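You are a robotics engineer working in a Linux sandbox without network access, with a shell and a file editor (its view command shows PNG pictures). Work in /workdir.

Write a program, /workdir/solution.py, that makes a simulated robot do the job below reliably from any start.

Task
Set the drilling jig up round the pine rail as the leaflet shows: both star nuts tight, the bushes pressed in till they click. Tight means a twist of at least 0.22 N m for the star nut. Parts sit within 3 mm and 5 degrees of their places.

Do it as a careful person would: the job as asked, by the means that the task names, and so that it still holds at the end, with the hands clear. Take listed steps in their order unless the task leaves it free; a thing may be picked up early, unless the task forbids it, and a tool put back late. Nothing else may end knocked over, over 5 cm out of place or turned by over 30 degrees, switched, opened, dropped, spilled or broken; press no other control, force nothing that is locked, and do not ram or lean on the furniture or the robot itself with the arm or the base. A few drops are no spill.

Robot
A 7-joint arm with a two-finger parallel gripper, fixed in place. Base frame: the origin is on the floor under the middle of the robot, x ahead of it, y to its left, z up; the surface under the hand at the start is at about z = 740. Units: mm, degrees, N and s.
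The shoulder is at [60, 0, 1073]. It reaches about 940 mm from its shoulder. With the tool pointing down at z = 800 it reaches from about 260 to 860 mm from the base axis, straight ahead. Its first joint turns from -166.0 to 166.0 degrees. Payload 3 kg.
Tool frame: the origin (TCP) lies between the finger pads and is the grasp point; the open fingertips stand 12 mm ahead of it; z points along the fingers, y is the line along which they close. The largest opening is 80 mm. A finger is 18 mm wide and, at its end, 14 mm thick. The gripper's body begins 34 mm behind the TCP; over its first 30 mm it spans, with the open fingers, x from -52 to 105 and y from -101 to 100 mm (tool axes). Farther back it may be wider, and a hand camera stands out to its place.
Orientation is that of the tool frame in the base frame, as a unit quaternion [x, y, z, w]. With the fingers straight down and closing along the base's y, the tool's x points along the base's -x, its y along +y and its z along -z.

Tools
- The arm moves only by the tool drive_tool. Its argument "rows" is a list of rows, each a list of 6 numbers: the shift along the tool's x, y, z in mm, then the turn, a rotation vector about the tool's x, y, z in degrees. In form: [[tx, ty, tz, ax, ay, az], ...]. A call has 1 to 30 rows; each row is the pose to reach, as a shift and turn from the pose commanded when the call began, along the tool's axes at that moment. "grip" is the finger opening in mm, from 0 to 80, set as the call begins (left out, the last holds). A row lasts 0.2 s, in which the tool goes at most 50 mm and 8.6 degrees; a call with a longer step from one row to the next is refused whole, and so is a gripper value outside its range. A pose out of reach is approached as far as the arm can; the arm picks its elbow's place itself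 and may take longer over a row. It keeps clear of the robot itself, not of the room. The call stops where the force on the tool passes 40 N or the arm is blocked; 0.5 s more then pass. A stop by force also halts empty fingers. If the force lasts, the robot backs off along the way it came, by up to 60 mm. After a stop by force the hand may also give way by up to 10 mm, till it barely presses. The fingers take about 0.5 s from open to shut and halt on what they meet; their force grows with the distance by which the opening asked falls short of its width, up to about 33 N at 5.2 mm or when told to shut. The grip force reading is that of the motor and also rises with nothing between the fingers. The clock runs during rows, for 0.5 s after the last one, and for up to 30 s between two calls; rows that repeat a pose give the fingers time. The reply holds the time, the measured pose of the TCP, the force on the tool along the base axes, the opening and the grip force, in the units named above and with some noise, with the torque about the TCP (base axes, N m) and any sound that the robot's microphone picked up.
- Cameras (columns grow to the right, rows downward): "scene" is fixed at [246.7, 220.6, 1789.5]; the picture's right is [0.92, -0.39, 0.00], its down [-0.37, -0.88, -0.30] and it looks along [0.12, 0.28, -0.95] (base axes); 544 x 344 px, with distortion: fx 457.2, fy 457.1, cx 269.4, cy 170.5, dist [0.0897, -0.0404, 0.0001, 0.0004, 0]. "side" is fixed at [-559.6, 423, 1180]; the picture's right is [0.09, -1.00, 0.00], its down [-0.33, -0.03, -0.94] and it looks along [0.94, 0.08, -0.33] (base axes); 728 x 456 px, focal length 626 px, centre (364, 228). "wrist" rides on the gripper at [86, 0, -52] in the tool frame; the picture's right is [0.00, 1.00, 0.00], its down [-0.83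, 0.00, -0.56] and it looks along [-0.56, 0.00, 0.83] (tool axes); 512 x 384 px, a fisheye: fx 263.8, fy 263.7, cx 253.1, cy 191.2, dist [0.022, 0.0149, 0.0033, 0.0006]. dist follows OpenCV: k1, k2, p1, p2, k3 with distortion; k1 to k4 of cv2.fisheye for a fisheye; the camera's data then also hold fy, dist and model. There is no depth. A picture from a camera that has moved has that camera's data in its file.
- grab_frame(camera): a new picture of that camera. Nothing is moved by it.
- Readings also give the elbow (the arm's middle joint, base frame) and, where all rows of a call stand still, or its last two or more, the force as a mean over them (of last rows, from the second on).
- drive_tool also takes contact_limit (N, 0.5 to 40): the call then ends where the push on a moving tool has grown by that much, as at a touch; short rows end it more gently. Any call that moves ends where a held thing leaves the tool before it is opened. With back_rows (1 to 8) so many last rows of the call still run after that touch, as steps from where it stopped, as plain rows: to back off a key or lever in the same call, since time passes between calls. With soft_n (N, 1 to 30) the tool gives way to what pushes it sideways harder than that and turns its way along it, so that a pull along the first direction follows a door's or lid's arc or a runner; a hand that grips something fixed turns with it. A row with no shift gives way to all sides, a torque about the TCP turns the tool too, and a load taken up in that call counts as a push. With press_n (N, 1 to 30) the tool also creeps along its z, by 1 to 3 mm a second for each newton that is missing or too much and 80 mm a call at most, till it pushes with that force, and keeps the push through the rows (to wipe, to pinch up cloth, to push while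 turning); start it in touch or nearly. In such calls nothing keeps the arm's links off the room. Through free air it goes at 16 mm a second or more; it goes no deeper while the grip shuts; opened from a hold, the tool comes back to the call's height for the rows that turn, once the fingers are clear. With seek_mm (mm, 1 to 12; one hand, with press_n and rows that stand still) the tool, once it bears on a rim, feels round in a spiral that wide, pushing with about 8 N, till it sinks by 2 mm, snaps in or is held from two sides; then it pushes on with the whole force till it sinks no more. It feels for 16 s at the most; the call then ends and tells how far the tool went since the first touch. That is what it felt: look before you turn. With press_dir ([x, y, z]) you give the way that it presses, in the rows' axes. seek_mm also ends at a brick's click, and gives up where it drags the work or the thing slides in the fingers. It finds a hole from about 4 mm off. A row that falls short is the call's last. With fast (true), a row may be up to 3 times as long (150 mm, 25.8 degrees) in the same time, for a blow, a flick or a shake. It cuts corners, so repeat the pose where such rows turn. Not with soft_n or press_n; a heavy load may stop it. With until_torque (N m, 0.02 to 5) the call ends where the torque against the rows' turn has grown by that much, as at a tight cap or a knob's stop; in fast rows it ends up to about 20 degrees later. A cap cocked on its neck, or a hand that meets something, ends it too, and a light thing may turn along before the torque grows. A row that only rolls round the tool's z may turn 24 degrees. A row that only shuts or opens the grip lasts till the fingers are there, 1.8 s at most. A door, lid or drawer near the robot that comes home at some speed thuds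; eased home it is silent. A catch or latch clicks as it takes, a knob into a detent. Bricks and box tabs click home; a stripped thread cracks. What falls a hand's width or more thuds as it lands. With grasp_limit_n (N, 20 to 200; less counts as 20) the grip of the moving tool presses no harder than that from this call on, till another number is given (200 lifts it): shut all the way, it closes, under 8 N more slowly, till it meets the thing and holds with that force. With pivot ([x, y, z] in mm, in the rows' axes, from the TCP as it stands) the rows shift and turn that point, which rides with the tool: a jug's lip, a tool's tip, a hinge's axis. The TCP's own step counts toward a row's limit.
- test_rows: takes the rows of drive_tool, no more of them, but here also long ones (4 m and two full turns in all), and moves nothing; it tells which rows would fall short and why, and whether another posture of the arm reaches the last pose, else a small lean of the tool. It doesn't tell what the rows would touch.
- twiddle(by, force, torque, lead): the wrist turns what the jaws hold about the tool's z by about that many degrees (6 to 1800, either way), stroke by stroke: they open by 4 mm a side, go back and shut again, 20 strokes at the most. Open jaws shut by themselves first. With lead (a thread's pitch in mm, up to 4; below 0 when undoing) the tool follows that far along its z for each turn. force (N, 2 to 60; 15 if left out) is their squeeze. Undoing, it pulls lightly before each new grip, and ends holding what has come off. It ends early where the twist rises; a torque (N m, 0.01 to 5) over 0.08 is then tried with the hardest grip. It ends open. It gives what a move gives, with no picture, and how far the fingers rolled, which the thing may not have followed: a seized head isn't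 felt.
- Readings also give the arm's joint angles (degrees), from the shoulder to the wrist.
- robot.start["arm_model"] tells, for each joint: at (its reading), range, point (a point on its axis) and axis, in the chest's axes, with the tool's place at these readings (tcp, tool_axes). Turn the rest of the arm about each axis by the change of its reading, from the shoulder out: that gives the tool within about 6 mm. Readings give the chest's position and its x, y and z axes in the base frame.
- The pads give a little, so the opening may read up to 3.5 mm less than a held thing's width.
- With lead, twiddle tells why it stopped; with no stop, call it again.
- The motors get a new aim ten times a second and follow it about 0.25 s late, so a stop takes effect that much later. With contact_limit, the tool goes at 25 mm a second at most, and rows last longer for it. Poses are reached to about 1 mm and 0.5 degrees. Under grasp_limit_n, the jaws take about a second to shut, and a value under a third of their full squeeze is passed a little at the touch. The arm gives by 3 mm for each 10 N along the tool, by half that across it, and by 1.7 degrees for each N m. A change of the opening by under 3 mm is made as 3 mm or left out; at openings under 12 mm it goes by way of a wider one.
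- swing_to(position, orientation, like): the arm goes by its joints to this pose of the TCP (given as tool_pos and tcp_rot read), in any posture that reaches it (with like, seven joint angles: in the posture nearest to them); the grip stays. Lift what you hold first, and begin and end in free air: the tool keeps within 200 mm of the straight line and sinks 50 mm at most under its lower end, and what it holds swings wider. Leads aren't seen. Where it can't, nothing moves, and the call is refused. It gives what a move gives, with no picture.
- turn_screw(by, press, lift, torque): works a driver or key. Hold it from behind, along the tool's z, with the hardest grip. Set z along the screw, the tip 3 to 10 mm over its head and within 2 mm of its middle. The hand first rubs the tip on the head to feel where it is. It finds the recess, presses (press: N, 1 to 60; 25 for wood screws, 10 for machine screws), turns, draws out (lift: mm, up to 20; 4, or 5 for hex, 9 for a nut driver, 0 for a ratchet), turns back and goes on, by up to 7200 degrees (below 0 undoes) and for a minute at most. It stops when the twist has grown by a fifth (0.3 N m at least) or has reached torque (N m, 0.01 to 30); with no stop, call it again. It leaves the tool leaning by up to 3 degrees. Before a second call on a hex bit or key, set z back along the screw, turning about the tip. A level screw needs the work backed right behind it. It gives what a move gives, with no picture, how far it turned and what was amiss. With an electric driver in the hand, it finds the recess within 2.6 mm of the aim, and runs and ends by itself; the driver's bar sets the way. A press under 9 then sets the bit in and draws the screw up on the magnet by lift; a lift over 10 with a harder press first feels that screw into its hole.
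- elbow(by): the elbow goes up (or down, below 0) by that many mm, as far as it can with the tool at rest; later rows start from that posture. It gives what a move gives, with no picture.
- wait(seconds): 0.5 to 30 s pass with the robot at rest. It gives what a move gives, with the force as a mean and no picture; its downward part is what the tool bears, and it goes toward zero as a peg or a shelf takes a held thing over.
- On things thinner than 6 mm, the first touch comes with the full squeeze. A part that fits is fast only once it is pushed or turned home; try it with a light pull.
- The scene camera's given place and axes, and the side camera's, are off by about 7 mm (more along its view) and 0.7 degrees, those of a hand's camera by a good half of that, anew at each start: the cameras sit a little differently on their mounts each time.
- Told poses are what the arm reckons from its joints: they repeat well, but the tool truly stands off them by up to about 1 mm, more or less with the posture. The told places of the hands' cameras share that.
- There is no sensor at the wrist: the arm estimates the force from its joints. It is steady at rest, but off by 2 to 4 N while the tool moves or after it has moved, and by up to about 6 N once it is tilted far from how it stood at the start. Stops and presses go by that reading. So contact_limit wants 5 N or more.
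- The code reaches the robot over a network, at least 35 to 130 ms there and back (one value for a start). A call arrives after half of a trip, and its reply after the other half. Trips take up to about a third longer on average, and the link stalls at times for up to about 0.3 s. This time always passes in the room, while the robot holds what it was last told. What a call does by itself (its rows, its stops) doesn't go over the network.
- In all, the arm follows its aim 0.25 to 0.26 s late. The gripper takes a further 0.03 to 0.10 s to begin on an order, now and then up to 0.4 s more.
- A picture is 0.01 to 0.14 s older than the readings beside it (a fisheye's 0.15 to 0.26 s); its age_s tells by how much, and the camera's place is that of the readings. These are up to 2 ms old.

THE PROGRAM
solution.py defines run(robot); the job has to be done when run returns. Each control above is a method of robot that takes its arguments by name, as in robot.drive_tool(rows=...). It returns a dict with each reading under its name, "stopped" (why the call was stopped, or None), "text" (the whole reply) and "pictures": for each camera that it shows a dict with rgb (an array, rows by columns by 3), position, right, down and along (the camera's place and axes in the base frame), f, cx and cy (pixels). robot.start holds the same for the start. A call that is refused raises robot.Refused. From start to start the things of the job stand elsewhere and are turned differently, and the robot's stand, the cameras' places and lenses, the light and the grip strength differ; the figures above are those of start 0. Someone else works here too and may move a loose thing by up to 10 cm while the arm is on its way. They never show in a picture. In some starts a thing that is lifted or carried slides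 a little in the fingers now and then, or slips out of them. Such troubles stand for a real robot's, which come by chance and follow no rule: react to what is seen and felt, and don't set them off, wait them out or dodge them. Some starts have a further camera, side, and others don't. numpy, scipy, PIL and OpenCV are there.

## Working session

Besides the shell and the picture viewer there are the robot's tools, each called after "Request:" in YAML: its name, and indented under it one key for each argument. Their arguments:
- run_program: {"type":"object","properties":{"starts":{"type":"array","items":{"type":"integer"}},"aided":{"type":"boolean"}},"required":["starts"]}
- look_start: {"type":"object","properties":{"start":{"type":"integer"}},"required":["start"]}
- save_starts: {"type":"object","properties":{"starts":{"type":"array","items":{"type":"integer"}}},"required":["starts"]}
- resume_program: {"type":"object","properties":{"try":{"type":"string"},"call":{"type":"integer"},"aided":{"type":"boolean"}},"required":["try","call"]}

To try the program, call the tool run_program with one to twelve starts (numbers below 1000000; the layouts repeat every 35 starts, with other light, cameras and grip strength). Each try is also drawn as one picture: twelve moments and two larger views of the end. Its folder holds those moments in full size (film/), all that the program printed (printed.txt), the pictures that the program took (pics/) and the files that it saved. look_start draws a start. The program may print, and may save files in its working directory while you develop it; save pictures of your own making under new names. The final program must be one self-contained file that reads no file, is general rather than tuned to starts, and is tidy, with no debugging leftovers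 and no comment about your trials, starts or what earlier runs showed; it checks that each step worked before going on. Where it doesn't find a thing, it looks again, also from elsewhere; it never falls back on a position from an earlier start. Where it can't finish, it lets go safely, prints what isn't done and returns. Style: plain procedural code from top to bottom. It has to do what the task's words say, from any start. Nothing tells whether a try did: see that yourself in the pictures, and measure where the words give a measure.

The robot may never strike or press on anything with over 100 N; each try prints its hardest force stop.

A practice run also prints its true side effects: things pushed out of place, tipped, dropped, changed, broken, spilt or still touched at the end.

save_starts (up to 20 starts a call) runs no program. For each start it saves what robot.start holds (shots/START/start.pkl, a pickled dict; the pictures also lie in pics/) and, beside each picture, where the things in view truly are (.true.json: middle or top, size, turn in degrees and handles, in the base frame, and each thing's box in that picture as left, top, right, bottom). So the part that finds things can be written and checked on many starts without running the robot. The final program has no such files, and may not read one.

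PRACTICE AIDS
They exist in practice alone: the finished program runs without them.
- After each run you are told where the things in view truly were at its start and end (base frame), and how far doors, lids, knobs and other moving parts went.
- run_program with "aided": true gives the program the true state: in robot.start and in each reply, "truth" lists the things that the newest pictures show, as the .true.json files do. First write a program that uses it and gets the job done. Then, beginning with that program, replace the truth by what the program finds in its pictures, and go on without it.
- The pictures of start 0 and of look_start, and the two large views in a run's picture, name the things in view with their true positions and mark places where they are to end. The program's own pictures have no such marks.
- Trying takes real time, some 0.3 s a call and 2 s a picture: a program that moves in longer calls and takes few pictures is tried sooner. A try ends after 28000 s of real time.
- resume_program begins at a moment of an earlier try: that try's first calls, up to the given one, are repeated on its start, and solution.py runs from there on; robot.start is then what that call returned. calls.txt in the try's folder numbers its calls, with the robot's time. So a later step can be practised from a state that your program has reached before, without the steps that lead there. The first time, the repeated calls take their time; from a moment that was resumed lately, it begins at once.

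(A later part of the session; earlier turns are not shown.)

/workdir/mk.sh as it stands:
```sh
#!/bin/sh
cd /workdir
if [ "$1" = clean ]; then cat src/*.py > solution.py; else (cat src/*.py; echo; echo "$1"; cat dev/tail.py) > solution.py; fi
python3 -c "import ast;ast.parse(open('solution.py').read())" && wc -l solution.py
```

```bash
cd /workdir && cat src/h_plan.py
```

```text
# ---------------------------------------------------------------- planning the hand's way

HOUSING = [slab(0, 0, 48, 202, -66, -44), slab(0, 0, 70, 206, -130, -62), slab(-32, 0, 44, 38, -75, -35),
           slab(58, 0, 80, 38, -85, -48), slab(92, 0, 30, 38, -95, -58)]
LEANS = (0, 10, -10, 20, -20, 30, -30, 35, -38, -45)
ASKEWS = (0, 2, -2, 4, -4, 7, -7, 12, -12, 18, -18, 24, -24, 31, -31, 38, -38)  # rolls of the hand against a part
INWARD = (180, 210, 150, 240, 120, 270, 90, 315, 45, 0)  # turns from the arm's direction, the nearest to it first
TOPPLE = 33.0  # put down with this roll, a long part that stands on its edge lies over
HOVER = 60.0
WAYS_IN = [(x, y) for x in range(-220, 221, 55) for y in (-130, 130)] + [(-220, 0), (220, 0)]  # places round the jig
EASY_REACH = 745.0  # within this distance of the shoulder the fingers can point straight down
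FAR_REACH = 855.0  # and within this distance they reach the table when they lean
END_GRIP = 112.0  # the plate is held this far from its middle to be turned over
RAKE_GRIP = 60.0  # the plate is held this far from its middle to sweep a far part in
RAIL_GRIP = 31.0  # the rail is held this far from its middle, so that the fingers pass between the stops
# Where along their length parts can be gripped. They are fitted with the first of these grips.
GRIP_PLACES = {'rail': (RAIL_GRIP, 0, -30, 60, -60), 'plate': (0, 30, -30, 60, -60), 'pad': (0, 7, -7)}


def hand_points(opening):
    """Points all over the hand, in the tool's frame."""
    clouds = []
    for piece in finger_shape(opening) + HOUSING:
        low, high = np.r_[piece['at'] - piece['half'], piece['low']], np.r_[piece['at'] + piece['half'], piece['high']]
        step = 4.5 if piece['high'] > -30 else 8
        grid = np.stack(np.meshgrid(*[np.linspace(a, b, 2 + int((b - a) / step)) for a, b in zip(low, high)]), -1)
        clouds.append(grid[np.any((grid == low) | (grid == high), axis=-1)])
    return np.vstack(clouds)


def clearance(heights, points):
    return clearances(heights, points).min()


def reachable(world, stance, heights):
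    """Whether the arm reaches a stance with its wrist clear of everything."""
    angles = posture(world, stance)
    if angles is None:
        return False
    _, joints, axes = arm_chain(world, angles)
    spine = joints[5] + np.outer(np.linspace(-50, 110, 5), axes[5])
    belly = np.array([(0, 0, -58), (40, 0, -42), (-40, 0, -42), (0, 40, -42), (0, -40, -42)])
    return clearance(heights, (spine[:, None] + belly).reshape(-1, 3)) > 3


def unexplained(world, heights):
    """A map of where the table has not been seen bare, though nothing is known to stand there."""
    return (cv2.erode(1 - world['bare'], disc(2)) > 0) & (cv2.dilate(heights, disc(12))[::CELL, ::CELL] == 0)


def holds(thing, shifts):
    """The ways to close the fingers on a part: heading, roll, width, grasp point, its slack, and if it fits so."""
    kind, frame = thing['kind'], thing['pose']
    part, upright = PARTS[kind], frame[2, 2] > 0.97
    point = carry(frame, (0, 0, part['hold'] if upright else part['waist']))
    if not upright:
        point[2] = max(point[2], lowest(kind, frame) + 15)
    if kind in ROUND and abs(frame[2, 2]) > 0.97:
        for heading in bearing(frame[:3, 0]) + np.arange(0, 360, 60 if kind == 'nut' else 15):
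            yield heading, 0, SIZE[kind][1], point, 5, upright
        return
    across = unit(np.cross(frame[:3, 2], (0, 0, 1))) if kind in ROUND else frame[:3, 0]
    askews = (0,) if kind in ROUND or (upright and kind == 'pad') else ASKEWS[:7] if upright else ASKEWS
    for k, closing in enumerate((across, np.cross(frame[:3, 2], across), frame[:3, 2])):
        if SIZE[kind][k] > 60 or (kind in ROUND and k == 1):
            continue
        centred = point + closing * (closing @ (place_of(thing) - point))
        for side, askew in itertools.product(SIDES, askews):
            heading, roll = bearing(side * closing) - 90, side * elevation(closing) + askew
            if abs(roll) > 27:
                continue
            if upright:
                slack = 2.1 if kind in ('pad', 'plate') else 4.5
            elif kind in LONG:
                dip = SIZE[kind][k] * abs(np.sin(np.radians(askew))) - SIZE[kind][3 - k] * np.cos(np.radians(askew))
                slack = 7 - dip / 2 - (centred[2] - place_of(thing)[2])
            else:
                top = point[2] + 5 if kind in ROUND and k == 0 else carry(frame, POINTS[kind])[:, 2].max()
                slack = max(top - centred[2] + 2, 2.1)
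            back = -pose(turn=(0, 0, heading))[:3, 0]
            back = unit(frame[:3, 0] * (frame[:3, 0] @ back)) if kind in LONG else back
            for shift in shifts:
                direct = upright and k == 1 and shift == shifts[0]
                yield heading, roll, SIZE[kind][k], centred + shift * back, slack, direct


def righting(kind, held):
    """The lean of the hand at which a held part stands the right way up, as far as a lean can do that."""
    up = held[:3, 2]
    lean = np.degrees(np.arctan2(-up[0], -up[2]))
    return lean if kind in HEADED else wrap(lean, 180)


def rest_lean(kind, held, lean):
    """The lean to put a held part down with, and how many more regrasps it will need after that."""
    wanted = righting(kind, held)
    best = np.clip(wanted, min(LEANS), max(LEANS) - 3)
    if abs(held[1, 2]) < 0.5 and abs(wanted - best) < 20:
        return best, 0
    if abs(held[1, 2]) < 0.5 and abs(wrap(wanted - lean)) > 135:
        best = max((min(LEANS), max(LEANS) - 3), key=lambda end: abs(end - lean))
        return (best, 1) if abs(best - lean) > 65 else (lean, 2)
    return np.clip(lean, min(LEANS), max(LEANS) - 3), 1


def grasp_cost(world, kind, frame, stance, direct):
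    """How unhandy a grasp is: leaning, askew, off the middle, far round, or calling for further grasps."""
    held, lean = inverse(hand_pose(stance)) @ frame, stance[4]
    askew = 0 if kind in ROUND else np.degrees(np.arccos(min(1, np.abs(held[1, :3]).max())))
    cost = (0.8 * abs(lean) * (frame[2, 2] > 0.97) + 9 * askew
            + 0.3 * np.linalg.norm(stance[:2] - middle(kind, frame)[:2])
            + 0.05 * abs(twist(world, stance) - 30) + 0.1 * min(abs(wrap(stance[3] - here(world)[3])), 30))
    if direct:
        return cost
    put, regrasps = rest_lean(kind, held, lean)
    return cost + 100 + 80 * regrasps + (0.5 * abs(lean) if regrasps else abs(righting(kind, held) - put))


def plan_grasp(world, thing, shifts=None):
    """The handiest grasp of a part that the arm reaches and that touches nothing else."""
    kind = thing['kind']
    shifts = shifts or GRIP_PLACES.get(kind, (0, 3, -3, 6, -6))
    heights = relief(solids(world))
    others = relief(solids(world, thing))
    charts = {margin: np.maximum(heights, cv2.dilate(others, disc(margin))) for margin in (2, 7)}
    unknown = unexplained(world, heights)
    poses = [thing['pose']]
    if kind in ROUND and kind not in HEADED and thing['pose'][2, 2] < 0.97:
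        poses.append(nudged(kind, thing['pose'], 0, 180 * thing['pose'][:3, 0]))
    options = []
    for frame, lean in itertools.product(poses, LEANS):
        for heading, roll, width, point, slack, direct in holds(dict(thing, pose=frame), shifts):
            stance, direct = np.r_[point, heading, lean, roll], direct and lean == 0
            cost = grasp_cost(world, kind, frame, stance, direct)
            options += [{'cost': cost + 3 * abs(18 - spare), 'stance': stance, 'pose': frame, 'margin': margin,
                         'opening': min(80, round(width + spare)), 'width': width, 'slack': slack, 'direct': direct}
                        for margin, spare in ((7, 18), (2, 10), (2, 7), (2, 35))]
    hands = {opening: hand_points(opening) for opening in {option['opening'] for option in options}}
    best, leaning = None, kind not in ROUND and np.abs(thing['pose'][2, :3]).max() < 0.97
    for option in sorted(options, key=lambda option: option['cost']):
        if best and option['cost'] > best['cost']:
            break
        points = carry(hand_pose(option['stance']), hands[option['opening']])
        rise = max(0.0, 1 - clearance(charts[option['margin']], points))
        short = max(0.0, rise - option['slack'])
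        option['cost'] += 4 * rise + 40 * short + 150 * read_map(unknown, points, CELL).mean()
        option['stance'] = raised(option['stance'], rise)
        if short <= 4 * leaning and (not best or option['cost'] < best['cost']) \
                and clearance(others, carry(hand_pose(option['stance']), hands[round(option['width'] + 7)])) > 0 \
                and reachable(world, option['stance'], charts[7]):
            best = option
    return best


def on_edge(held):
    """Whether a long part is held by its faces, so that it has to be laid over when it is put down."""
    return held['kind'] in LONG and abs(held['pose'][1, 2]) > 0.7


def rest_stances(world, lean):
    """The stances that put the held part down on bare table within easy reach, the handiest first."""
    kind, held = world['held']['kind'], world['held']['pose']
    heights = cv2.dilate(relief(solids(world)), disc(10))
    crowded = cv2.dilate(heights[::CELL, ::CELL], disc(6)) > 0
    free = (cv2.erode(world['bare'] & world['top'], disc(9), borderValue=0) > 0) & ~crowded
    hand = hand_points(world['opening'] + 16)
    spots = GROUND[::5, ::5][free[::5, ::5] & (outreach(world, GROUND[::5, ::5]) < EASY_REACH)]
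    costs = np.abs(outreach(world, spots) - 660) + 0.4 * np.linalg.norm(spots - here(world)[:2], axis=1)
    costs += 0.5 * np.maximum(spots[:, 1] - 100, 0) + np.maximum(np.abs(spots[:, 0]) - 360, 0)
    roll = TOPPLE * np.sign(held[1, 2]) * on_edge(world['held'])
    turns = (90, 60, 120, -90) if abs(held[1, 2]) > 0.7 else (0, 180, 30, -30, 150, 60, -60, 90, -90)
    for (least, most), turn in itertools.product(((0, 250), (250, np.inf)), turns):
        taken = []
        for place in [spots[k] for k in np.argsort(costs) if least <= costs[k] < most]:
            stance = np.r_[place, 0, azimuth(world, place) + turn, lean, roll]
            part, points = carry(hand_pose(stance) @ held, POINTS[kind]), carry(hand_pose(stance), hand)
            stance[2] = max(-part[:, 2].min(), 1 - points[:, 2].min())
            if all(np.linalg.norm(place - other) > 70 for other in taken) and read_map(free, part, CELL).all() \
                    and clearance(heights, points + (0, 0, stance[2])) > 0.5 and reachable(world, stance, heights):
                taken.append(place)
                yield stance


def plan_rest(world, lean):
    """A stance that puts the held part down where the next grasp of it will do the most good, or None."""
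    held, options = world['held'], []
    for stance in itertools.islice(rest_stances(world, lean), 12):
        frame = hand_pose(stance) @ held['pose']
        thing = {'kind': held['kind'], 'pose': pose((0, 0, -lowest(held['kind'], frame))) @ frame}
        grasp = plan_grasp(dict(world, loose=world['loose'] + [thing]), thing)
        if grasp and grasp['cost'] < (40 if abs(frame[2, 2]) > 0.9 else 175):
            return stance
        options.append((-grasp['cost'] if grasp else -np.inf, stance))
    return best_of(options)


def plan_swing(world):
    """A stance that lays the held plate down, and a way that hangs it by one end and lays it over. Or None."""
    heights, hand = cv2.dilate(relief(solids(world)), disc(10)), hand_points(56)
    half = SIZE['plate'][0] / 2
    arm = half + END_GRIP
    swing = [(-END_GRIP, 0, 0)] + [(-END_GRIP, arm + 40, lean) for lean in (0, 50, 0)]
    swing += [(arm * np.sin(angle) - half, arm * np.cos(angle), 0) for angle in np.radians(range(15, 91, 15))]
    for stance in rest_stances(world, 0):
        centre = middle('plate', hand_pose(stance) @ world['held']['pose'])
        strip = pose((*centre[:2], PARTS['plate']['hold']), (0, 0, stance[3]))
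        way = [np.r_[carry(strip, (along, 0, rise)), stance[3], lean, 0] for along, rise, lean in swing]
        if all(clearance(heights, carry(hand_pose(s), hand)) > 0 and reachable(world, s, heights) for s in way):
            return stance, way
    return None


def push_stances(thing, direction, way, walls):
    """The stances with the shut fingertips low behind a part, from which they can push it along a way."""
    outline, hand = carry(thing['pose'], POINTS[thing['kind']]), hand_points(0)
    ahead, aside = pose(turn=(0, 0, direction))[:2, :2].T
    rear = outline[:, :2] @ ahead
    end = outline[rear < rear.min() + 0.25 * np.ptp(rear)].mean(0)
    for lean, turn, off in itertools.product((0, 15, -15), (90, -90, 0, 180), (0, 2.5, -2.5, 5, -5, 8, -8)):
        stance = np.r_[0, 0, 0, direction + turn, lean, 0.0]
        points = carry(hand_pose(stance), hand)
        fingers = points[points[:, 2] < points[:, 2].min() + np.ptp(outline[:, 2])]
        stance[:2] = ((rear.min() - 5 - (fingers[:, :2] @ ahead).max()) * ahead
                      + (end[:2] @ aside + off - (fingers[:, :2] @ aside).mean()) * aside)
        stance[2] = 3 - clearance(walls, (points + stance[:3] + way).reshape(-1, 3))
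        if stance[2] + fingers[:, 2].min() < end[2] + 2:
            yield raised(stance, max(0, end[2] - 8 - stance[2] - fingers[:, 2].min()))


def drag_stances(world, thing, walls):
    """The stances with the shut fingertips on top of a part, from which they can drag it."""
    top, hand = np.r_[place_of(thing)[:2], carry(thing['pose'], POINTS[thing['kind']])[:, 2].max()], hand_points(0)
    headings = np.r_[azimuth(world, top) + np.array([0, 25, -25, 55, -55, 180]), 0, 90, 180, 270]
    offsets = (0, 0, 0), (0, 9, 0), (0, -9, 0), (-8, 0, 0), (8, 0, 0)
    for off, lean, heading in itertools.product(offsets, LEANS, headings):
        stance = np.r_[0, 0, 0, heading, lean, 0.0]
        points = carry(hand_pose(stance), hand)
        stance[:3] = carry(pose(top, (0, 0, heading)), off) - points[points[:, 2] < points[:, 2].min() + 0.5].mean(0)
        if clearance(walls, points + stance[:3]) > 1 and reachable(world, stance, walls):
            yield stance


def plan_slide(world, thing):
    """How the shut fingertips can slide a part to where it can be gripped: stance, shift, and whether they push."""
    heights, others = relief(solids(world)), relief(solids(world, thing))
    walls, bumps = cv2.dilate(others, disc(3)), others * (others == heights)
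    unsafe = unexplained(world, heights) | (world['top'] == 0)
    outline = carry(thing['pose'], POINTS[thing['kind']] * (0.9, 0.9, 1))
    outward = azimuth(world, place_of(thing))
    lengthwise = [bearing(thing['pose'][:3, 0]) + turn for turn in (0, 180)] * (thing['kind'] in LONG) + [180, 0]
    near = list(itertools.product((45, 75, 110), lengthwise + [outward + turn for turn in INWARD]))
    far = list(itertools.product((150, 190, 230), lengthwise))
    tops, hand, drag = list(drag_stances(world, thing, walls))[:30], hand_points(0), None
    for distance, direction in far + near if thing['kind'] in LONG and by_jig(thing, 20) else near + far:
        shift = distance * pose(turn=(0, 0, direction))[:3, 0]
        way = np.linspace(0, 1, 2 + distance // 10)[:, None, None] * shift
        swept = (outline + way[1:]).reshape(-1, 3)
        moved = dict(thing, pose=pose(shift) @ thing['pose'])
        after = dict(world, loose=[moved if other is thing else other for other in world['loose']])
        if clearance(bumps, swept) < min(0, outline[:, 2].min()) - 1.5 or read_map(unsafe, swept, CELL).mean() > 0.02:
            continue
        pushes = ((stance, shift, True) for stance in push_stances(thing, direction, way, walls))
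        drags = ((stance, shift, False) for stance in ([] if drag else tops)
                 if clearance(walls, carry(hand_pose(stance), hand) + way) > 1)
        plan = next((plan for plan in itertools.chain(pushes, drags) if reachable(world, plan[0], walls)
                     and reachable(world, plan[0] + np.r_[shift, 0, 0, 0], walls)), None)
        if plan and plan_grasp(after, moved):
            if plan[2]:
                return plan
            drag = plan
    return drag


def plan_rake(world, thing):
    """The stances that set the held plate down beside a far part and swing it round to sweep the part in. Or None."""
    place, outline = place_of(thing) * (1, 1, 0), carry(thing['pose'], POINTS[thing['kind']])
    blade = np.vstack([carry(world['held']['pose'], POINTS['plate'] * (1, wide, 1)) for wide in (0, 1)])
    points, aside = np.vstack([blade, hand_points(world['opening'])]), SIZE['plate'][1] / 2 + 9
    heights, others = (cv2.dilate(relief(solids(world, but)), disc(5)) for but in (None, thing))
    walls = cv2.dilate(relief(solids(dict(world, loose=[]))), disc(12))
    options = []
    for side, angle, short in itertools.product(SIDES, range(-10, 80, 4), (12, 40)):
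        heading = azimuth(world, place) + side * angle
        spread = np.max(-side * (outline - place) @ pose(turn=(0, 0, heading))[:3, 1])
        pivot = carry(pose(place, (0, 0, heading)),
                      (blade[:, 0].min() + short, -side * (spread + aside), blade[:, 2].max() + 2))
        way, bumps = [], 0
        for turn in range(0, 100, 2):
            way.append(np.r_[pivot, heading + side * turn, 0, 0])
            swung = carry(hand_pose(way[-1]), points)
            swept = carry(pose(pivot, (0, 0, side * turn)) @ pose(-pivot), outline)
            if clearance(walls if turn else heights, swung) < 0 or read_map(walls, swept).any() \
                    or not read_map(world['ours'], swung[:len(blade)], CELL).all():
                break
            bumps += clearance(others, np.vstack([swung, swept + (0, 0, 1)])) < 0
            if turn > 10 and outreach(world, swept).mean() < FAR_REACH:
                if all(reachable(world, stance, walls) for stance in (way[0], way[-1])):
                    options.append((-turn - 5 * bumps, way))
                break
    return best_of(options)


def high_route(world, goal, points):
    """The stances of a way over all that stands between the hand and a goal."""
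    start, heights = here(world), cv2.dilate(relief(solids(world)), disc(12))
    routes = []
    for level in (0, 100, 120, 150, 190, 240, 300):
        ends = [raised(stance, max(0, level - stance[2])) for stance in (start, goal)]
        between = np.r_[(start[:2] + goal[:2]) * (0.35, 0) + (0, -60), max(ends[0][2], ends[1][2]), 120, 0, 0]
        routes += [(level, ends), (level + 75, [ends[0], between, ends[1]])]
    for _, route in sorted(routes, key=lambda item: item[0]):
        rows = [row for a, b in zip(route, route[1:]) for row in leg(world, a, b, 15)]
        if all(clearance(heights, carry(hand_pose(row), points)) > 12 for row in rows) \
                and all(reachable(world, row, heights) for row in rows[3:-2:5]):
            break
    return route


def low_route(world, goal, points):
    """The stances of a way that keeps a held part low and off the jig, so that it cannot fall far. Or None."""
    start, end = (raised(stance, -stance[2]) for stance in (here(world), goal))
    heights = np.maximum(cv2.dilate(relief(solids(world)), disc(8)), SIZE['sleeve'][2])
    routes = []
    for corner, place in itertools.product(([], [(-220, -120)], [(220, -120)]), [(start + end)[:2] / 2] + WAYS_IN):
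        stances = [start] + [np.r_[xy, end[2:]] for xy in corner + [place]] + [end]
        rows = np.array([start] + [row for a, b in zip(stances, stances[1:]) for row in leg(world, a, b, 20)])
        needs = np.array([10 - clearance(heights, carry(hand_pose(row), points)) for row in rows])
        needs[[0, -1]] = np.maximum(needs[[0, -1]], (here(world)[2], goal[2]))
        apart = np.abs(np.arange(len(rows)) - np.arange(len(rows))[:, None])
        rows[:, 2] = np.max(needs - np.maximum(18 * apart - 8, 0), axis=1)
        over_jig = (np.abs(rows[:, 0]) < 190) & (rows[:, 1] > -100)
        routes.append((np.sum(rows[:, 2] ** 4 * (1 + 4 * over_jig)), rows))
    for _, rows in sorted(routes, key=lambda item: item[0])[:20]:
        if all(reachable(world, row, heights) for row in rows[2:-1:3]):
            return list(rows)
    return None


def travel(world, goal, grip=None):
    """Takes the hand, and what it holds, past all that stands in the way to a stance."""
    held, points = world['held'], hand_points(max(world['opening'], grip or 0))[::2]
    if held:
        points = np.vstack([points] + [carry(held['pose'], POINTS[held['kind']] * (1, wide, 1)) for wide in (0, 1)])
    low = held and low_route(world, goal, points)
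    route = low or high_route(world, goal, points)
    route = [stance for stance, last in zip(route + [goal], [here(world)] + route) if np.abs(stance - last).max() > 0.5]
    arrived = glide(world, route or [goal], ease=not low, **({} if grip is None else {'grip': grip}))
    if not world['reading']['stopped']:
        tidy_elbow(world)
        arrived = arrived or glide(world, [goal])
    return arrived
```

```bash
cd /workdir && cat src/i_work.py
```

```text
# ---------------------------------------------------------------- handling the parts

# What is fitted, in the leaflet's order: the part, its seat and the heading of the hand there.
STEPS = ([('pad', (s * PAD_X, 0, DECK), 90) for s in SIDES]
         + [('stop', (x, y, DECK), 90) for x, y in STOP_PLACES]
         + [('sleeve', (s * STUD_X, 0, DECK), 90) for s in SIDES]
         + [('rail', (0, 0, 28), 180), ('plate', (0, 0, 48), 180)]
         + [('nut', (s * STUD_X, 0, 58), 90) for s in SIDES]
         + [('bush', (s * BUSH_X, 0, 49), 90 - s * 90) for s in SIDES])
PATIENCE = 20  # how many moves may be spent on one seat
PROUD = {'nut': 7.5, 'bush': 1.5}  # how far these stand over their seats before they are screwed down or pressed in
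LOWEST_BY_STUD = STUD_TOP - 34 + 1.2  # the least height of the tool with its body over a stud
RING = [(0, 0)] + [(reach * np.cos(angle), reach * np.sin(angle))
                   for reach in (1.1, 2.1) for angle in np.radians([45, 225, 135, 315, 90, 270, 0, 180])]
TRIES = {'pad': RING, 'rail': [(0, 0), (1.3, 0), (-1.3, 0), (2.6, 0), (-2.6, 0)]}  # offsets to feel for a seat at


def rise_clear(world, rise=HOVER):
    glide(world, [raised(here(world), rise)], pace=15)


def holding(world):
    """Whether the part is still between the fingers."""
    held = world['held']
    if held and not (abs(world['opening'] - held['width']) < 4.5 and 'left' not in (world['reading']['stopped'] or '')):
        print('The', held['kind'], 'has slipped out of the fingers.')
        world['lost'], world['held'] = here(world)[:2], None
        world['dropped'].add(held['kind'])
        note(world, world['robot'].wait(seconds=2))
        rise_clear(world)
    return world['held'] is not None


def let_go(world, spare=10, back=0):
    """Opens the fingers, draws them back and takes the hand up. The part then counts as loose where it was left."""
    held, world['held'] = world['held'], None
    thing = {'kind': held['kind'], 'pose': world['tool'] @ held['pose'], 'score': 0.7, 'shown': 1, 'distance': 300}
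    opened = [world['tool']] * 3 + [world['tool'] @ pose((0, 0, -step)) for step in range(10, back + 1, 10)]
    drive(world, opened, grip=min(80, world['opening'] + spare))
    rise_clear(world)
    world['loose'].append(thing)
    world['lost'] = place_of(thing)[:2]
    return thing


def measure_hold(world, wide, askew=0.0):
    """Fits the held part's pose in the fingers to a new picture. Tells whether the part was made out."""
    held = world['held']
    kind, view = held['kind'], look(world)
    part, eye = PARTS[kind], camera_of(world, view)[:3, 3]
    box = box_round(world, view, kind, view['tool'] @ held['pose'], 40)
    pixels, points, sight = patch_of(world, view, box, solids(world), blends(part['colour']))
    blob = (colour_masks(world, view)[part['colour']][pixels] > 0) & (sight > 0)
    centre = middle(kind, held['pose']) * (0, 1, 1)
    covers, starts = hand_cover(view) if wide else covers_of(view, solids(world)), [(0, 0, 0)]
    if wide:
        alongs = range(-12, 13, 4) if kind in LONG else (-5, 0, 5)
        starts = list(itertools.product(alongs, [0], (-8, 0, 8))) + [(0, 4, 0), (0, -4, 0)]
    fits = []
    for spread, (along, deeper, pitch) in [(0.12, (0, 0, 0))] + [(1, start) for start in starts]:
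        def placing(numbers):
            shift, turn = numbers[:3] + (along, 0, deeper), numbers[3:] + (0, pitch, 0)
            return view['tool'] @ pose(centre + shift, turn) @ pose(-centre) @ held['pose']
        numbers, share = fit_edges(world, [(view, part['shape'], placing, covers)],
                                   [3, 0.3, 3 * spread, 0.3 + askew, 6 * spread, 0.3 + askew], [8, 8, 5, 3, 2, 2], 1.0)
        filled = overlap(kind, placing(numbers), eye, points, sight * 1e4, blob)[0] * (kind != 'sleeve')
        fits.append((share + 0.8 * filled + 0.06 * (spread < 1), (share, placing(numbers))))
    share, frame = best_of(fits)
    if share > 0.42:
        held['pose'] = inverse(view['tool']) @ frame
    return share > 0.42


def squared(kind, held):
    """A held part's pose once the flat pads have turned it square to them."""
    closing = held[1, :3] * (np.abs(held[1, :3]) == np.abs(held[1, :3]).max())
    if kind in ROUND and closing[2] == 0:
        closing = held[1, :3] * (1, 1, 0)
    return nudged(kind, held, 0, np.degrees(np.cross(held[:3, :3] @ unit(closing), (0, 1, 0))))


def pick_up(world, thing, shifts=None):
    """Looks at a part from just over it, grips it and lifts it. Returns the grasp, or None."""
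    kind, colour, looked = thing['kind'], PARTS[thing['kind']]['colour'], False
    for _ in range(5):
        grasp = plan_grasp(world, thing, shifts)
        if grasp is None:
            return None
        stance, hover = grasp['stance'], raised(grasp['stance'], HOVER)
        if looked and gap(world, hand_pose(hover)) < 16:
            break
        travel(world, hover, grasp['opening'])
        view = look(world)
        near = [other for other in take_in(world, view)
                if other['kind'] == kind and np.linalg.norm(place_of(other) - place_of(thing)) < 130]
        if any(other is thing for other in world['loose']) \
                and part_in_sight(world, view, kind, thing['pose'], solids(world, thing), blends(colour)) < 0.7:
            near.append(thing)
        if not near:
            forget(world, thing)
            world['lost'] = place_of(thing)[:2]
            return None
        thing, looked = min(near, key=lambda other: np.linalg.norm(place_of(other) - place_of(thing))), True
    else:
        return None
    glide(world, [raised(stance, 40)], pace=15, grip=grasp['opening'])
    forget(world, thing)
    world.update(lost=place_of(thing)[:2], recent=[])
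    if not glide(world, [stance], pace=5, contact_limit=8) and here(world)[2] > stance[2] + 2:
        rise_clear(world)
        return None
    stand(world, 4, grip=0)
    held = inverse(world['tool']) @ grasp['pose']
    if abs(held[2, 2]) > 0.7 and kind in ROUND:
        held = held @ pose(turn=(0, 0, bearing(inverse(held)[:3, :3] @ (-1, 0, 0))))
    elif grasp['direct'] and held[0, 0] > 0:
        held = held @ pose(turn=(0, 0, 180))
    held[1, 3] -= middle(kind, held)[1]
    world['held'] = {'kind': kind, 'pose': held, 'width': world['opening']}
    if on_edge(world['held']) and grasp['pose'][1, 2] * stance[1] < 0:  # it rolled off the jig: its top faces outward
        world['held']['pose'] = held = nudged(kind, held, 0, 180 * held[:3, 0])
    if abs(world['opening'] - grasp['width']) > 5:
        forget(world, let_go(world, grasp['opening'] - world['opening'] + 8))
        return None
    measure_hold(world, False, np.linalg.norm(turn_of(inverse(held) @ squared(kind, held))))
    world['held']['pose'] = squared(kind, world['held']['pose'])
    rise_clear(world, 30)
    return grasp if holding(world) else None


def lay_down(world, stance):
    """Brings the held part down on the table at a stance. Tells whether it is still in the fingers."""
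    travel(world, raised(stance, 35))
    for limit in (6, 10):
        if holding(world) and here(world)[2] > stance[2] + 4:
            glide(world, [raised(stance, -0.5)], pace=4, contact_limit=limit)
    return holding(world)


def put_down(world, lean):
    """Puts the held part on bare table, turning it toward upright."""
    kind = world['held']['kind']
    stance = plan_rest(world, rest_lean(kind, world['held']['pose'], lean)[0])
    if stance is None:
        stance = plan_rest(world, lean)
    if stance is None:
        stance = raised(here(world), -lowest(kind, world['tool'] @ world['held']['pose']))
    if lay_down(world, stance) and on_edge(world['held']):
        forget(world, let_go(world, 16, 50))
    elif world['held']:
        let_go(world, 16)


def seat_stance(world, seat, aside=(0, 0)):
    """The stance that brings the held part on to its seat."""
    kind, place, heading = seat
    frame = pose(np.add(place, (*aside, PROUD.get(kind, 0))), (0, 0, heading))
    return stance_of(frame @ inverse(world['held']['pose']))


def hook_in(world, stance):
    """Dips the rail's far edge in front of the two stops, lays it against them, and swings the near edge in."""
    edge = pose((0, SIZE['rail'][1] / 2, 28))
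    way = [pose((0, aside, rise)) @ edge @ pose(turn=(-roll, 0, 0)) @ inverse(edge) @ hand_pose(stance)
           for aside, rise, roll in ((-3, 21, 10), (-3, 11, 10), (1.3, 11, 10), (2, 10.5, 0), (0, 9, 0))]
    glide(world, [stance_of(tool) for tool in way], pace=4, contact_limit=20)


def insert(world, seat):
    """Takes the held part over its seat and lowers it on to it, feeling for the way in. Tells whether it went in."""
    kind = seat[0]
    above = PARTS[kind]['rise'] + 5
    arrived = travel(world, raised(seat_stance(world, seat), above + 5))
    if not (holding(world) and arrived and measure_hold(world, True)):
        return False
    for aside in TRIES.get(kind, RING[:3]):
        stance = seat_stance(world, seat, np.mean(world['felt'][-3:] or [(0, 0)], axis=0) + aside)
        slid = stance[:3] - seat[1] - (RAIL_GRIP * (kind == 'rail'), 0, PROUD.get(kind, 0) + PARTS[kind]['hold'])
        if abs(stance[4]) > (4 if kind == 'nut' else 12) or abs(slid[2]) > 5 \
                or np.linalg.norm(slid[:2]) > (6 if kind == 'rail' else 12):
            return False
        if not glide(world, [raised(stance, above)], pace=6, contact_limit=15):
            holding(world)
            return False
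        if kind == 'rail':
            hook_in(world, stance)
        end = raised(stance, max(-1.0, LOWEST_BY_STUD - stance[2]) if kind == 'pad' else -1.0)
        glide(world, [end], pace=3, contact_limit=6)
        if holding(world) and kind not in ('pad', 'rail') and here(world)[2] > stance[2] + 1.5:
            stand(world, press_n=10, seek_mm=2.5, press_dir=[float(value) for value in -world['tool'][2, :3]])
        if not holding(world):
            return False
        if here(world)[2] < max(end[2] + 1.2, stance[2] + (2.2 if kind in PROUD else 1.6)):
            if kind != 'rail':
                world['felt'].append(np.clip((here(world) - seat_stance(world, seat))[:2], -2, 2))
            return True
        glide(world, [np.r_[here(world)[:2], stance[2] + above, stance[3:]]], pace=6)
        if not holding(world) or not measure_hold(world, True):
            return False
    return False


def unwind(world):
    """Opens the fingers round a nut and rolls the hand back, by whole lobes, to the middle of its range."""
    roll = -60 * round((world['reading']['joint angles'][6] + 30) / 60)
    stand(world, 2, grip=56)
    drive(world, [world['tool'] @ pose(turn=(0, 0, roll * k / 15)) for k in range(1, 16)])
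    tidy_elbow(world)


def tighten(world, seat):
    """Spins a nut down its stud, then turns it on till the twist is well over what the leaflet asks."""
    robot, level = world['robot'], seat[1][2] + PARTS['nut']['hold']
    stand(world, 3, grip=46)
    glide(world, [np.r_[seat[1][:2], level + PROUD['nut'] - 3, here(world)[3], 0, 0]], pace=4)
    for _ in range(7):
        if not note(world, robot.twiddle(by=1800, torque=0.3, lead=1.25))['stopped']:
            tidy_elbow(world)
            continue
        unwind(world)
        heading = min(here(world)[3] + np.arange(0, 360, 60), key=lambda heading: abs(wrap(heading - seat[2] - 30)))
        glide(world, [np.r_[seat[1][:2], level, heading, 0, 0]])
        width = stand(world, 4, grip=0)['gripper_width']
        twists, forced = [], False
        while width > 30 and len(twists) < 50 and not forced and not (len(twists) > 11 and np.mean(twists[-8:]) > 0.4):
            reply = note(world, robot.drive_tool(rows=[[0, 0, 0, 0, 0, 1.0]] * 2))
            twists.append(reply['torque'][2])
            forced = len(twists) > 8 and reply['gripper_width'] > width + 0.7
        stand(world, 3, grip=56)
        if width < 30 or (len(twists) < 50 and np.mean(twists[-8:]) > 0.25):
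            return width > 30
    unwind(world)
    return False


def unscrew(world, nut):
    """Turns a nut that did not come down tight back off its thread. Returns its pose on top of the stud."""
    stance = np.r_[carry(nut, (0, 0, PARTS['nut']['hold'])), 90, 0, 0]
    travel(world, raised(stance, HOVER), 56)
    glide(world, [stance], pace=5, contact_limit=8)
    for _ in range(3):
        if note(world, world['robot'].twiddle(by=-1800, torque=1.0, lead=-1.25))['stopped']:
            break
        tidy_elbow(world)
    unwind(world)
    rise_clear(world)
    return pose((0, 0, STUD_TOP - 4 - nut[2, 3])) @ nut


def clicked(world):
    return 'snap' in world['heard'] or 'click' in world['heard']


def press_home(world, seat):
    """Presses a bush in with the shut fingertips. Tells whether it clicked."""
    top = np.r_[np.add(seat[1], (0, 0, SIZE['bush'][2] + 12)), seat[2], 0, 0]
    for _ in range(2):
        if clicked(world):
            break
        glide(world, [raised(top, 20)], pace=15, grip=0)
        glide(world, [raised(top, -3)], pace=3, contact_limit=6)
        pressed = 0.0
        while pressed < 24 and not clicked(world):
            step = 2.0 if world['reading']['ft_force'][2] < 16 else 1.0
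            pressed += step
            if note(world, world['robot'].drive_tool(rows=[[0, 0, step, 0, 0, 0]] * 2))['stopped']:
                break
        glide(world, [raised(top, 40)], pace=10)
    if not clicked(world):
        print('The bush did not click.')
        world['plate_wrong'] = world['plate_fell'] and missing(world, 'bush') == PARTS['bush']['count']
        world['patience'] -= PATIENCE if world['plate_wrong'] else 6
    return clicked(world)


def sighting(kind, frame):
    return {'kind': kind, 'pose': frame, 'score': 0.9, 'shown': 1, 'distance': 150}


def look_at_seat(world, kind, frame, heading, least):
    """The pose of the part that stands at a seat or close to it, with edges at least so crisp, or None."""
    travel(world, np.r_[frame[:3, 3] + (0, 0, PARTS[kind]['hold'] + HOVER), heading, 0, 0], 70)
    view, known = look(world), solids(dict(world, loose=[]))
    shape, covers = PARTS[kind]['shape'], covers_of(view, known)
    fits = []
    for rise, yaw in itertools.product((0, 4, 8), (0, 20, 40) if kind == 'nut' else (0,)):
        def placing(numbers):
            return nudged(kind, frame, numbers[:3] + (0, 0, rise), numbers[3:] + (0, 0, yaw))
        numbers, share = fit_edges(world, [(view, shape, placing, covers)],
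                                   [0.6, 0.6, 3, 1, 1, 10 if kind == 'nut' else 2], [5, 3, 2, 2])
        fits.append((share + 0.05 * (rise == 0), placing(numbers)))
    found = best_of(fits)
    _, pixels, normals, _ = seen_edges(world, view, shape, found, covers, 1.0)
    slopes = np.dstack(np.gradient(log_colours(view), axis=(1, 0)))
    if len(pixels) < 20 or crispness(slopes, pixels, normals).mean() < least:
        return None
    colour = colour_share(world, view, kind, found, known)
    return found if colour is None or colour > 0.35 else None


def seated(world, seat, felt, proud=0.0):
    """Looks at a seat, from other sides too if need be. Returns the pose of the part there, and whether it is home."""
    kind, place, heading = seat
    frame = pose(np.add(place, (0, 0, proud)), (0, 0, heading))
    least = 0.45 if kind != 'sleeve' else -0.07 if felt else 0.2  # a sleeve shows faintly on the deck
    sightings = [None]
    for turn in (0, 30, -30):
        found = look_at_seat(world, kind, frame, heading + turn, least)
        if found is not None:
            sightings.append(found)
            miss = middle(kind, found) - middle(kind, frame)
            if np.linalg.norm(miss[:2]) < 2.4 and abs(miss[2]) < (4 if kind == 'sleeve' else 2.2) \
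                    and found[2, 2] > np.cos(np.radians(4)):
                return found, True
    return sightings[-1], False


def search(world, kind):
    """Looks for the parts of a kind: round the place where one was last, over the table, then round the jig."""
    spots = [((x, y, 330), 90, (-22, -12, 0, 10)) for x, y in SURVEY]
    spots += [(place, heading, (lean, 0)) for place, heading, lean in CLOSE_UPS]
    if 'lost' in world:
        place = world.pop('lost')
        spots[:0] = [(np.r_[place - 80 * pose(turn=(0, 0, heading))[:2, 0], 230], heading, (-15, 0, 15))
                     for heading in (90, 170, 10)]
    for place, heading, leans in spots:
        stances = [camera_stance(world, place, heading, lean) for lean in leans]
        stance = next((stance for stance in stances if reachable(world, stance, relief(solids(world)))), None)
        if stance is not None:
            travel(world, stance, 80)
            take_in(world, look(world))
        sure = [thing for thing in candidates(world, kind) if thing['score'] > 0.8
                and (len(world['recent']) > 2 or not by_jig(thing, 70))]
        if len(sure) >= missing(world, kind):
            return
    world['dropped'].add(kind)


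def choose(world, things):
    """Of these loose parts, the one that is easiest to take, or None where none can be taken."""
    plans = [(plan_grasp(world, thing), thing) for thing in things]
    costs = [(plan['cost'] + 0.05 * np.linalg.norm(place_of(thing) - here(world)[:3]), thing)
             for plan, thing in plans if plan]
    return min(costs, key=lambda item: item[0])[1] if costs else None


def make_room(world, things):
    """Moves aside a loose part that keeps the fingers from one of these. Tells whether there was one."""
    for thing in things:
        near = [other for other in world['loose'] if other is not thing
                and np.linalg.norm(place_of(other) - place_of(thing)) < 130 + SIZE[other['kind']][0] / 2]
        rests = [[part for part in world['loose'] if part is not other] for other in near]
        other = choose(world, [other for other, rest in zip(near, rests) if plan_grasp(dict(world, loose=rest), thing)])
        if other is not None:
            grasp = pick_up(world, other)
            if grasp is not None:
                put_down(world, grasp['stance'][4])
            return True
    return False


def slide_free(world, things):
    """Slides one of these parts, with the fingertips, to where it can be gripped. Tells whether that was tried."""
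    for thing in things:
        plan = plan_slide(world, thing)
        if plan is None:
            continue
        travel(world, raised(plan[0], HOVER), 70)
        take_in(world, look(world))
        thing = next((other for other in world['loose'] if same_part(other, thing)), None)
        plan = thing and plan_slide(world, thing)
        if plan:
            stance, shift, pushing = plan
            world['recent'] = []
            travel(world, raised(stance, 35), 0)
            touched = not glide(world, [raised(stance, 0 if pushing else -7)], pace=3, contact_limit=6)
            if touched != pushing:
                down = np.r_[stance[:2], here(world)[2] - 2 * touched, stance[3:]]
                glide(world, [down, down, down + np.r_[shift + 5 * unit(shift), 0, 0, 0]], pace=5, contact_limit=25)
                world['lost'] = place_of(thing)[:2] + shift[:2]
                world['dropped'].add(thing['kind'])
                forget(world, thing)
            rise_clear(world)
        return True
    return False


def fetch(world, kind, shifts=None):
    """Takes up a loose part of a kind, clearing the way to it if need be. Returns the grasp, or None."""
    if len(candidates(world, kind)) < missing(world, kind):
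        search(world, kind)
    things = candidates(world, kind)[:missing(world, kind)]
    things = [thing for thing in things if by_jig(thing, -5)] or things
    thing = choose(world, things)
    if thing is not None:
        return pick_up(world, thing, shifts)
    if not make_room(world, things) and not slide_free(world, things):
        world['loose'] = [other for other in world['loose'] if other['kind'] != kind]
        world['patience'] -= 4
    return None


def fit_part(world, seat):
    """Does one step of the leaflet for one seat, trying again after mishaps. Tells whether it is done."""
    kind, world['patience'] = seat[0], PATIENCE
    while world['patience'] > 0:
        world['patience'] -= 1
        grasp = fetch(world, kind)
        if grasp is None:
            continue
        world['heard'] = ''
        placed = grasp['direct'] and insert(world, seat)
        if not placed and world['held']:
            put_down(world, grasp['stance'][4])
            continue
        if not placed and np.linalg.norm(world['lost'] - seat[1][:2]) > 45:
            continue
        done = kind != 'nut' or (placed and tighten(world, seat))
        if placed:
            forget(world, let_go(world))
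        if kind == 'bush':
            done = seated(world, seat, placed, PROUD[kind])[1] and press_home(world, seat)
        found, home = seated(world, seat, placed)
        if done and home:
            world['fitted'].append({'kind': kind, 'pose': found})
            world['loose'] = [thing for thing in world['loose'] if not same_part(thing, world['fitted'][-1])]
            world['plate_fell'] |= 'plate' in world['dropped']
            world['dropped'].discard(kind)
            world.pop('lost', None)
            return True
        world['dropped'].add(kind)
        if found is not None:
            found = unscrew(world, found) if kind == 'nut' and placed else found
            world['loose'].append(sighting(kind, found))
    return False


def take_off(world, kind):
    """Takes the parts of a kind that lie loose on the jig off it. Tells whether that worked."""
    for _ in range(8):
        if len(candidates(world, kind)) < missing(world, kind):
            search(world, kind)
        if not any(by_jig(thing, -5) for thing in candidates(world, kind)):
            return True
        grasp = fetch(world, kind)
        if grasp is not None:
            put_down(world, grasp['stance'][4])
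    return False


def turn_over(world):
    """Lays the held plate on the table and turns it end over end, letting it pivot in a light grip."""
    plan = plan_swing(world)
    if plan is None:
        return False
    stance, way = plan
    if lay_down(world, stance):
        world.update(held=None, lost=stance[:2], recent=[])
        stand(world, 3, grip=56)
        if glide(world, way[:1], pace=5, contact_limit=8):
            stand(world, 7, grip=0, grasp_limit_n=20)
            glide(world, way[1:], pace=20)
        stand(world, 3, grip=56, grasp_limit_n=200)
        rise_clear(world)
    return True


def take_plate(world, grip):
    """Takes up the plate this far from its middle, stripping the jig down to it first. Tells whether that worked."""
    if missing(world, 'bush') < PARTS['bush']['count'] or not (missing(world, 'plate') or take_off(world, 'bush')):
        return False
    while not missing(world, 'plate'):
        last = world['fitted'][-1]
        frame = unscrew(world, last['pose']) if last['kind'] == 'nut' else last['pose']
        world['loose'].append(sighting(world['fitted'].pop()['kind'], frame))
        if last['kind'] == 'nut' and not take_off(world, 'nut'):
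            return False
    for _ in range(6):
        grasp = fetch(world, 'plate', (grip, *GRIP_PLACES['plate']))
        if grasp is not None and grasp['direct']:
            return True
        if grasp is not None:
            put_down(world, grasp['stance'][4])
    return False


def reverse_plate(world):
    """Takes the plate off again and turns it over. Tells whether that worked.

    The plate's faces look alike, but the bushes click only into its top, and a fall may have left that below.
    """
    print('The plate is taken off again and turned over.')
    world['plate_wrong'] = False
    return take_plate(world, 0) and turn_over(world)


def rake_in(world, kind):
    """Sweeps a small part that lies out of reach nearer, with the plate. Tells whether that was tried."""
    search(world, kind)
    far = [thing for thing in candidates(world, kind) if outreach(world, place_of(thing)) > FAR_REACH]
    if kind in LONG or not far or not take_plate(world, RAKE_GRIP):
        return False
    way = plan_rake(world, far[0])
    if way and lay_down(world, way[0]):
        print('The', kind, 'lies out of reach and is swept in with the plate.')
        glide(world, way[1:] + way[-2:-5:-1], ease=False, contact_limit=15)
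        rise_clear(world)
        world['recent'] = []
        take_in(world, look(world))
    if holding(world):
        put_down(world, 0)
    world['lost'] = place_of(far[0])[:2]
    forget(world, far[0])
    return way is not None


def assemble(world):
    """Finds the jig and goes through the leaflet's steps for as long as they work."""
    if not (take_stock(world) or take_stock(world)):
        print('The jig was not found.')
        return
    for _ in range(4):
        if all(fit_part(world, seat) for seat in STEPS[len(world['fitted']):]):
            return
        if not (reverse_plate(world) if world['plate_wrong'] else rake_in(world, STEPS[len(world['fitted'])][0])):
            return


def leave(world):
    """Puts down what is still held and takes the open hand clear."""
    if world['held']:
        put_down(world, here(world)[4])
    glide(world, [raised(here(world), max(0, 220 - here(world)[2]))], grip=80)


def run(robot):
    world = begin(robot)
    for stage in (assemble, leave):
        try:
            stage(world)
        except (robot.Refused, ArithmeticError, LookupError, TypeError, ValueError, cv2.error) as trouble:
            print('The work was broken off:', trouble)
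    left = STEPS[len(world['fitted']):]
    print('Not done: ' + ', '.join(seat[0] for seat in left) + '.' if left else 'The jig is set up.')
```

View /workdir/dev/t0.png

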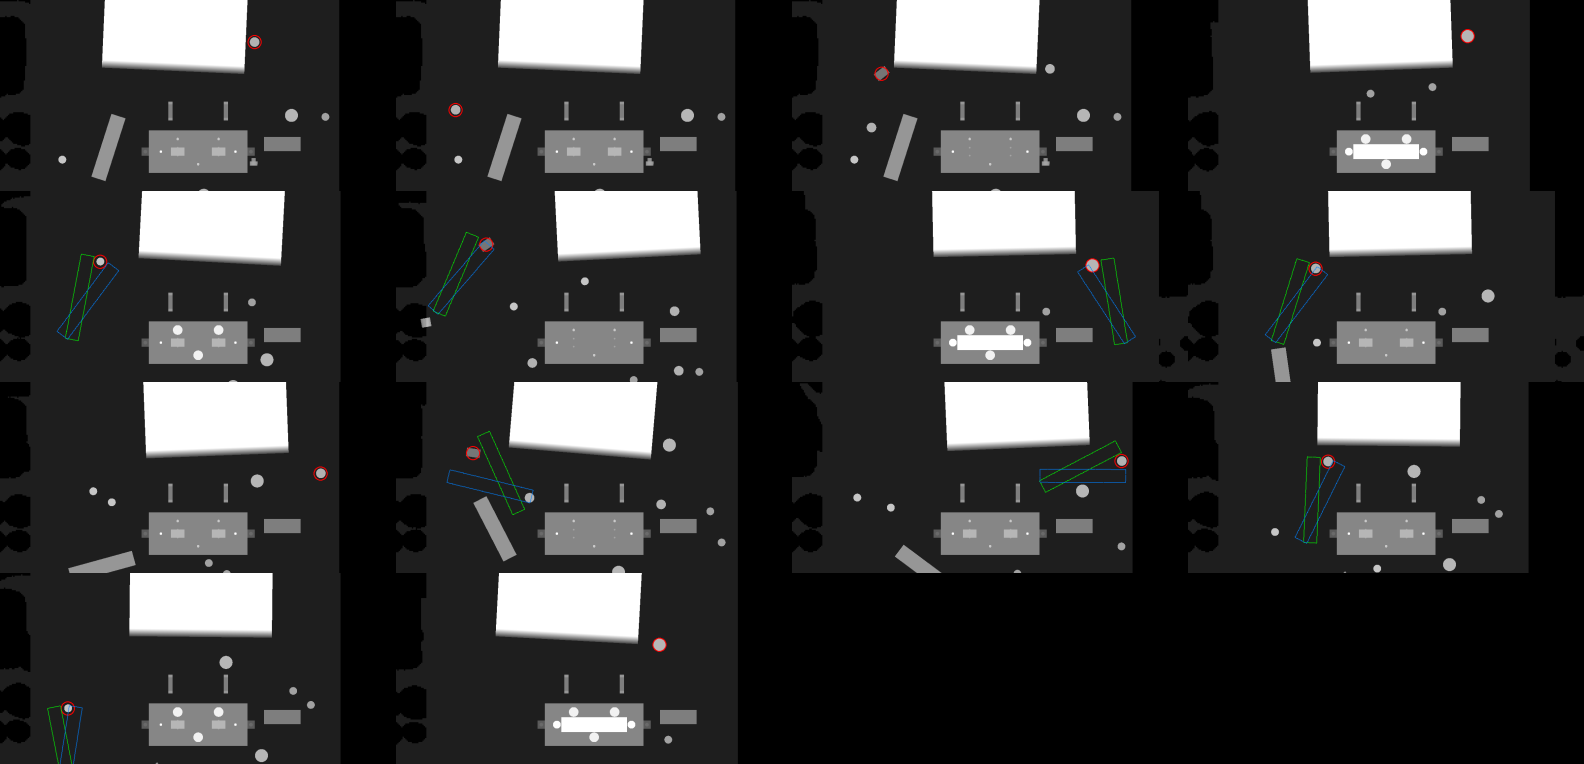

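```bash
cd /workdir && ./mk.sh && cat dev/tail.py | head -120
```

```text
2088 solution.py


# ================= development tail
import pickle, time as _time, traceback as _tb
_run = run
def _show(t): return f"{t['kind']}{place_of(t).round(1).tolist()} up{t['pose'][2,2]:.2f} yaw{bearing(t['pose'][:3,0]):.0f} s{t.get('score',0):.2f}"
_LOG = []
_OUT = []
def _say(*a):
    _OUT.append(' '.join(str(x) for x in a))
def _wrap(name, after):
    f = globals()[name]
    def g(world, *a, **k):
        pre = dict(held=world['held'] and dict(world['held']))
        r = f(world, *a, **k)
        s = after(world, a, r, pre)
        if s is not None: _say(f"[{len(_LOG)} {world['reading']['time']:.0f}s] {name}:", s)
        return r
    globals()[name] = g
def _r(x, n=1): return np.round(np.array(x, float), n).tolist()
def _hold(w, a, r, pre):
    h0, h1 = pre['held']['pose'], w['held']['pose']; k = w['held']['kind']
    return f"{r} d{_r(middle(k,h1)-middle(k,h0))} turn{_r(turn_of(h1@inverse(h0)))} open {w['opening']}"
_wrap('calibrate', lambda w, a, r, p: f"share {r:.2f} mount {_r(w['mount'][:3,3])} z0 {inverse(w['origin'])[2,3]:.1f}")
_wrap('find_leaflet', lambda w, a, r, p: f"{_r(r[:2,3],0)} {bearing(r[:3,0]):.0f}")
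_wrap('take_stock', lambda w, a, r, p: f"{r} " + '; '.join(_show(t) for t in w['loose']))
_wrap('measure_hold', _hold)
_wrap('pick_up', lambda w, a, r, p: _show(a[0]) + (' FAILED' if r is None else f" -> {_r(r['stance'])} direct={r['direct']} m{r['margin']} cost {r['cost']:.0f}"))
_wrap('put_down', lambda w, a, r, p: f"{_r(here(w))}")
_wrap('insert', lambda w, a, r, p: f"{r} " + (f"off {_r(here(w)-seat_stance(w,a[0]))}" if w['held'] else 'LOST'))
_wrap('tighten', lambda w, a, r, p: f"{r} {_r(here(w))}")
_wrap('make_room', lambda w, a, r, p: f"{r}")
_wrap('slide_free', lambda w, a, r, p: f"{r} {_r(here(w))}")
_wrap('hook_in', lambda w, a, r, p: f"{_r(here(w)-a[0])} F{w['reading']['ft_force']} {w['reading']['stopped']}")
_wrap('press_home', lambda w, a, r, p: f"{r}")
_wrap('search', lambda w, a, r, p: '; '.join(_show(t) for t in w['loose'] if t['kind'] == a[0]))
_wrap('seated', lambda w, a, r, p: f"{a[0][0]} {r[1]} " + ('NONE' if r[0] is None else f"{_r(r[0][:3,3]-a[0][1])} tilt {np.degrees(np.arccos(min(1,r[0][2,2]))):.1f}"))
_wrap('travel', lambda w, a, r, p: None if r else f"SHORT of {_r(a[0])} at {_r(here(w))}")
_INJECT = globals().get('_INJECT', 0)
if _INJECT:
    _insert, _seen = insert, []
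    def insert(world, seat):
        rng = world.setdefault('rng', np.random.default_rng(int(abs(world['robot'].start['tool_pos'][1]) * 10) + _INJECT))
        if _seen.count(seat) < globals().get('_TIMES', 1) and seat[0] in _KINDS:
            _seen.append(seat)
            at = np.array([rng.uniform(-140, 140), rng.uniform(-60, 80)]) * ((0.4, 1) if seat[0] in LONG else (1, 1))
            if globals().get('_GAP'): at = np.array([at[0], rng.uniform(62, 95) if seat[0] not in LONG else rng.uniform(45, 80)])
            goal = np.r_[at, rng.uniform(100, 120) + 15 * (seat[0] in HEADED), seat[2] + rng.uniform(-25, 25), 0, 0]
            if globals().get('_LOW'):
                pts = np.vstack([hand_points(world['opening'] + 8)] + [carry(world['held']['pose'], POINTS[seat[0]] * (1, k, 1)) for k in (0, 1)])
                goal = low_route(world, raised(seat_stance(world, seat), PARTS[seat[0]]['rise'] + 10), pts)[-int(rng.integers(1, 6))].copy()
                goal[:2] += rng.normal(0, 18, 2)
                goal[2] += max(0, 8 - clearance(cv2.dilate(relief(solids(world)), disc(6)), carry(hand_pose(goal), pts)))
            travel(world, goal)
            if globals().get('_ROLL') and seat[0] in LONG and holding(world):
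                glide(world, [np.r_[-330, -130, 130, 180, 0, 0], np.r_[-330, -130, 100, 180, 0, _ROLL]])
            if holding(world):
                stand(world, 2, grip=min(80, world['opening'] + 7)); _say(f'[{len(_LOG)}] inject {seat[0]} at {_r(here(world), 0)}')
                holding(world)
            return False
        return _insert(world, seat)
_wrap('turn_over', lambda w, a, r, p: f"{r} {_r(here(w))}")
_wrap('take_off', lambda w, a, r, p: f"{a[0]} {r}")
if globals().get('_FLIP'):
    _insert0, _flipped = insert, []
    def insert(world, seat):
        if seat[0] == 'plate' and not _flipped:
            _flipped.append(1); turn_over(world); world['dropped'].add('plate')
            return False
        return _insert0(world, seat)
_wrap('unscrew', lambda w, a, r, p: f"{_r(r[:3,3])} {_r(here(w))}")
if globals().get('_UNSCREW'):
    _seated, _once = seated, set()
    def seated(world, seat, felt, proud=0.0):
        r = _seated(world, seat, felt, proud)
        if seat[0] == 'nut' and seat not in _once: _once.add(seat); return r[0], False
        return r
class _Robot:
    def __init__(s, robot): s.r = robot; s.start = robot.start; s.Refused = robot.Refused
    def __getattr__(s, name):
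        def call(**k):
            r = getattr(s.r, name)(**k)
            _LOG.append((name, k, r))
            st = r.get('stopped')
            if (st and 'as much as was asked' not in st and 'twist at' not in st) or r.get('heard'): _say(f"[{len(_LOG)}]   {name} {(st or '')[:90]} {r.get('heard') or ''}")
            return r
        return call
def run(robot):
    t0 = _time.process_time()
    if _INJECT: globals()['_KINDS'] = _GROUPS[int(abs(robot.start['tool_pos'][1]) * 10) % len(_GROUPS)]
    try: _run(_Robot(robot))
    except Exception: _say(_tb.format_exc()); print('CRASH')
    finally:
        if type(robot).__name__ != 'Replay':
            pickle.dump((robot.start, _LOG), open('replay.pkl', 'wb'))
            open('trace.txt', 'w').write('\n'.join(_OUT) + f'\ncpu {_time.process_time()-t0:.0f}\n')
```

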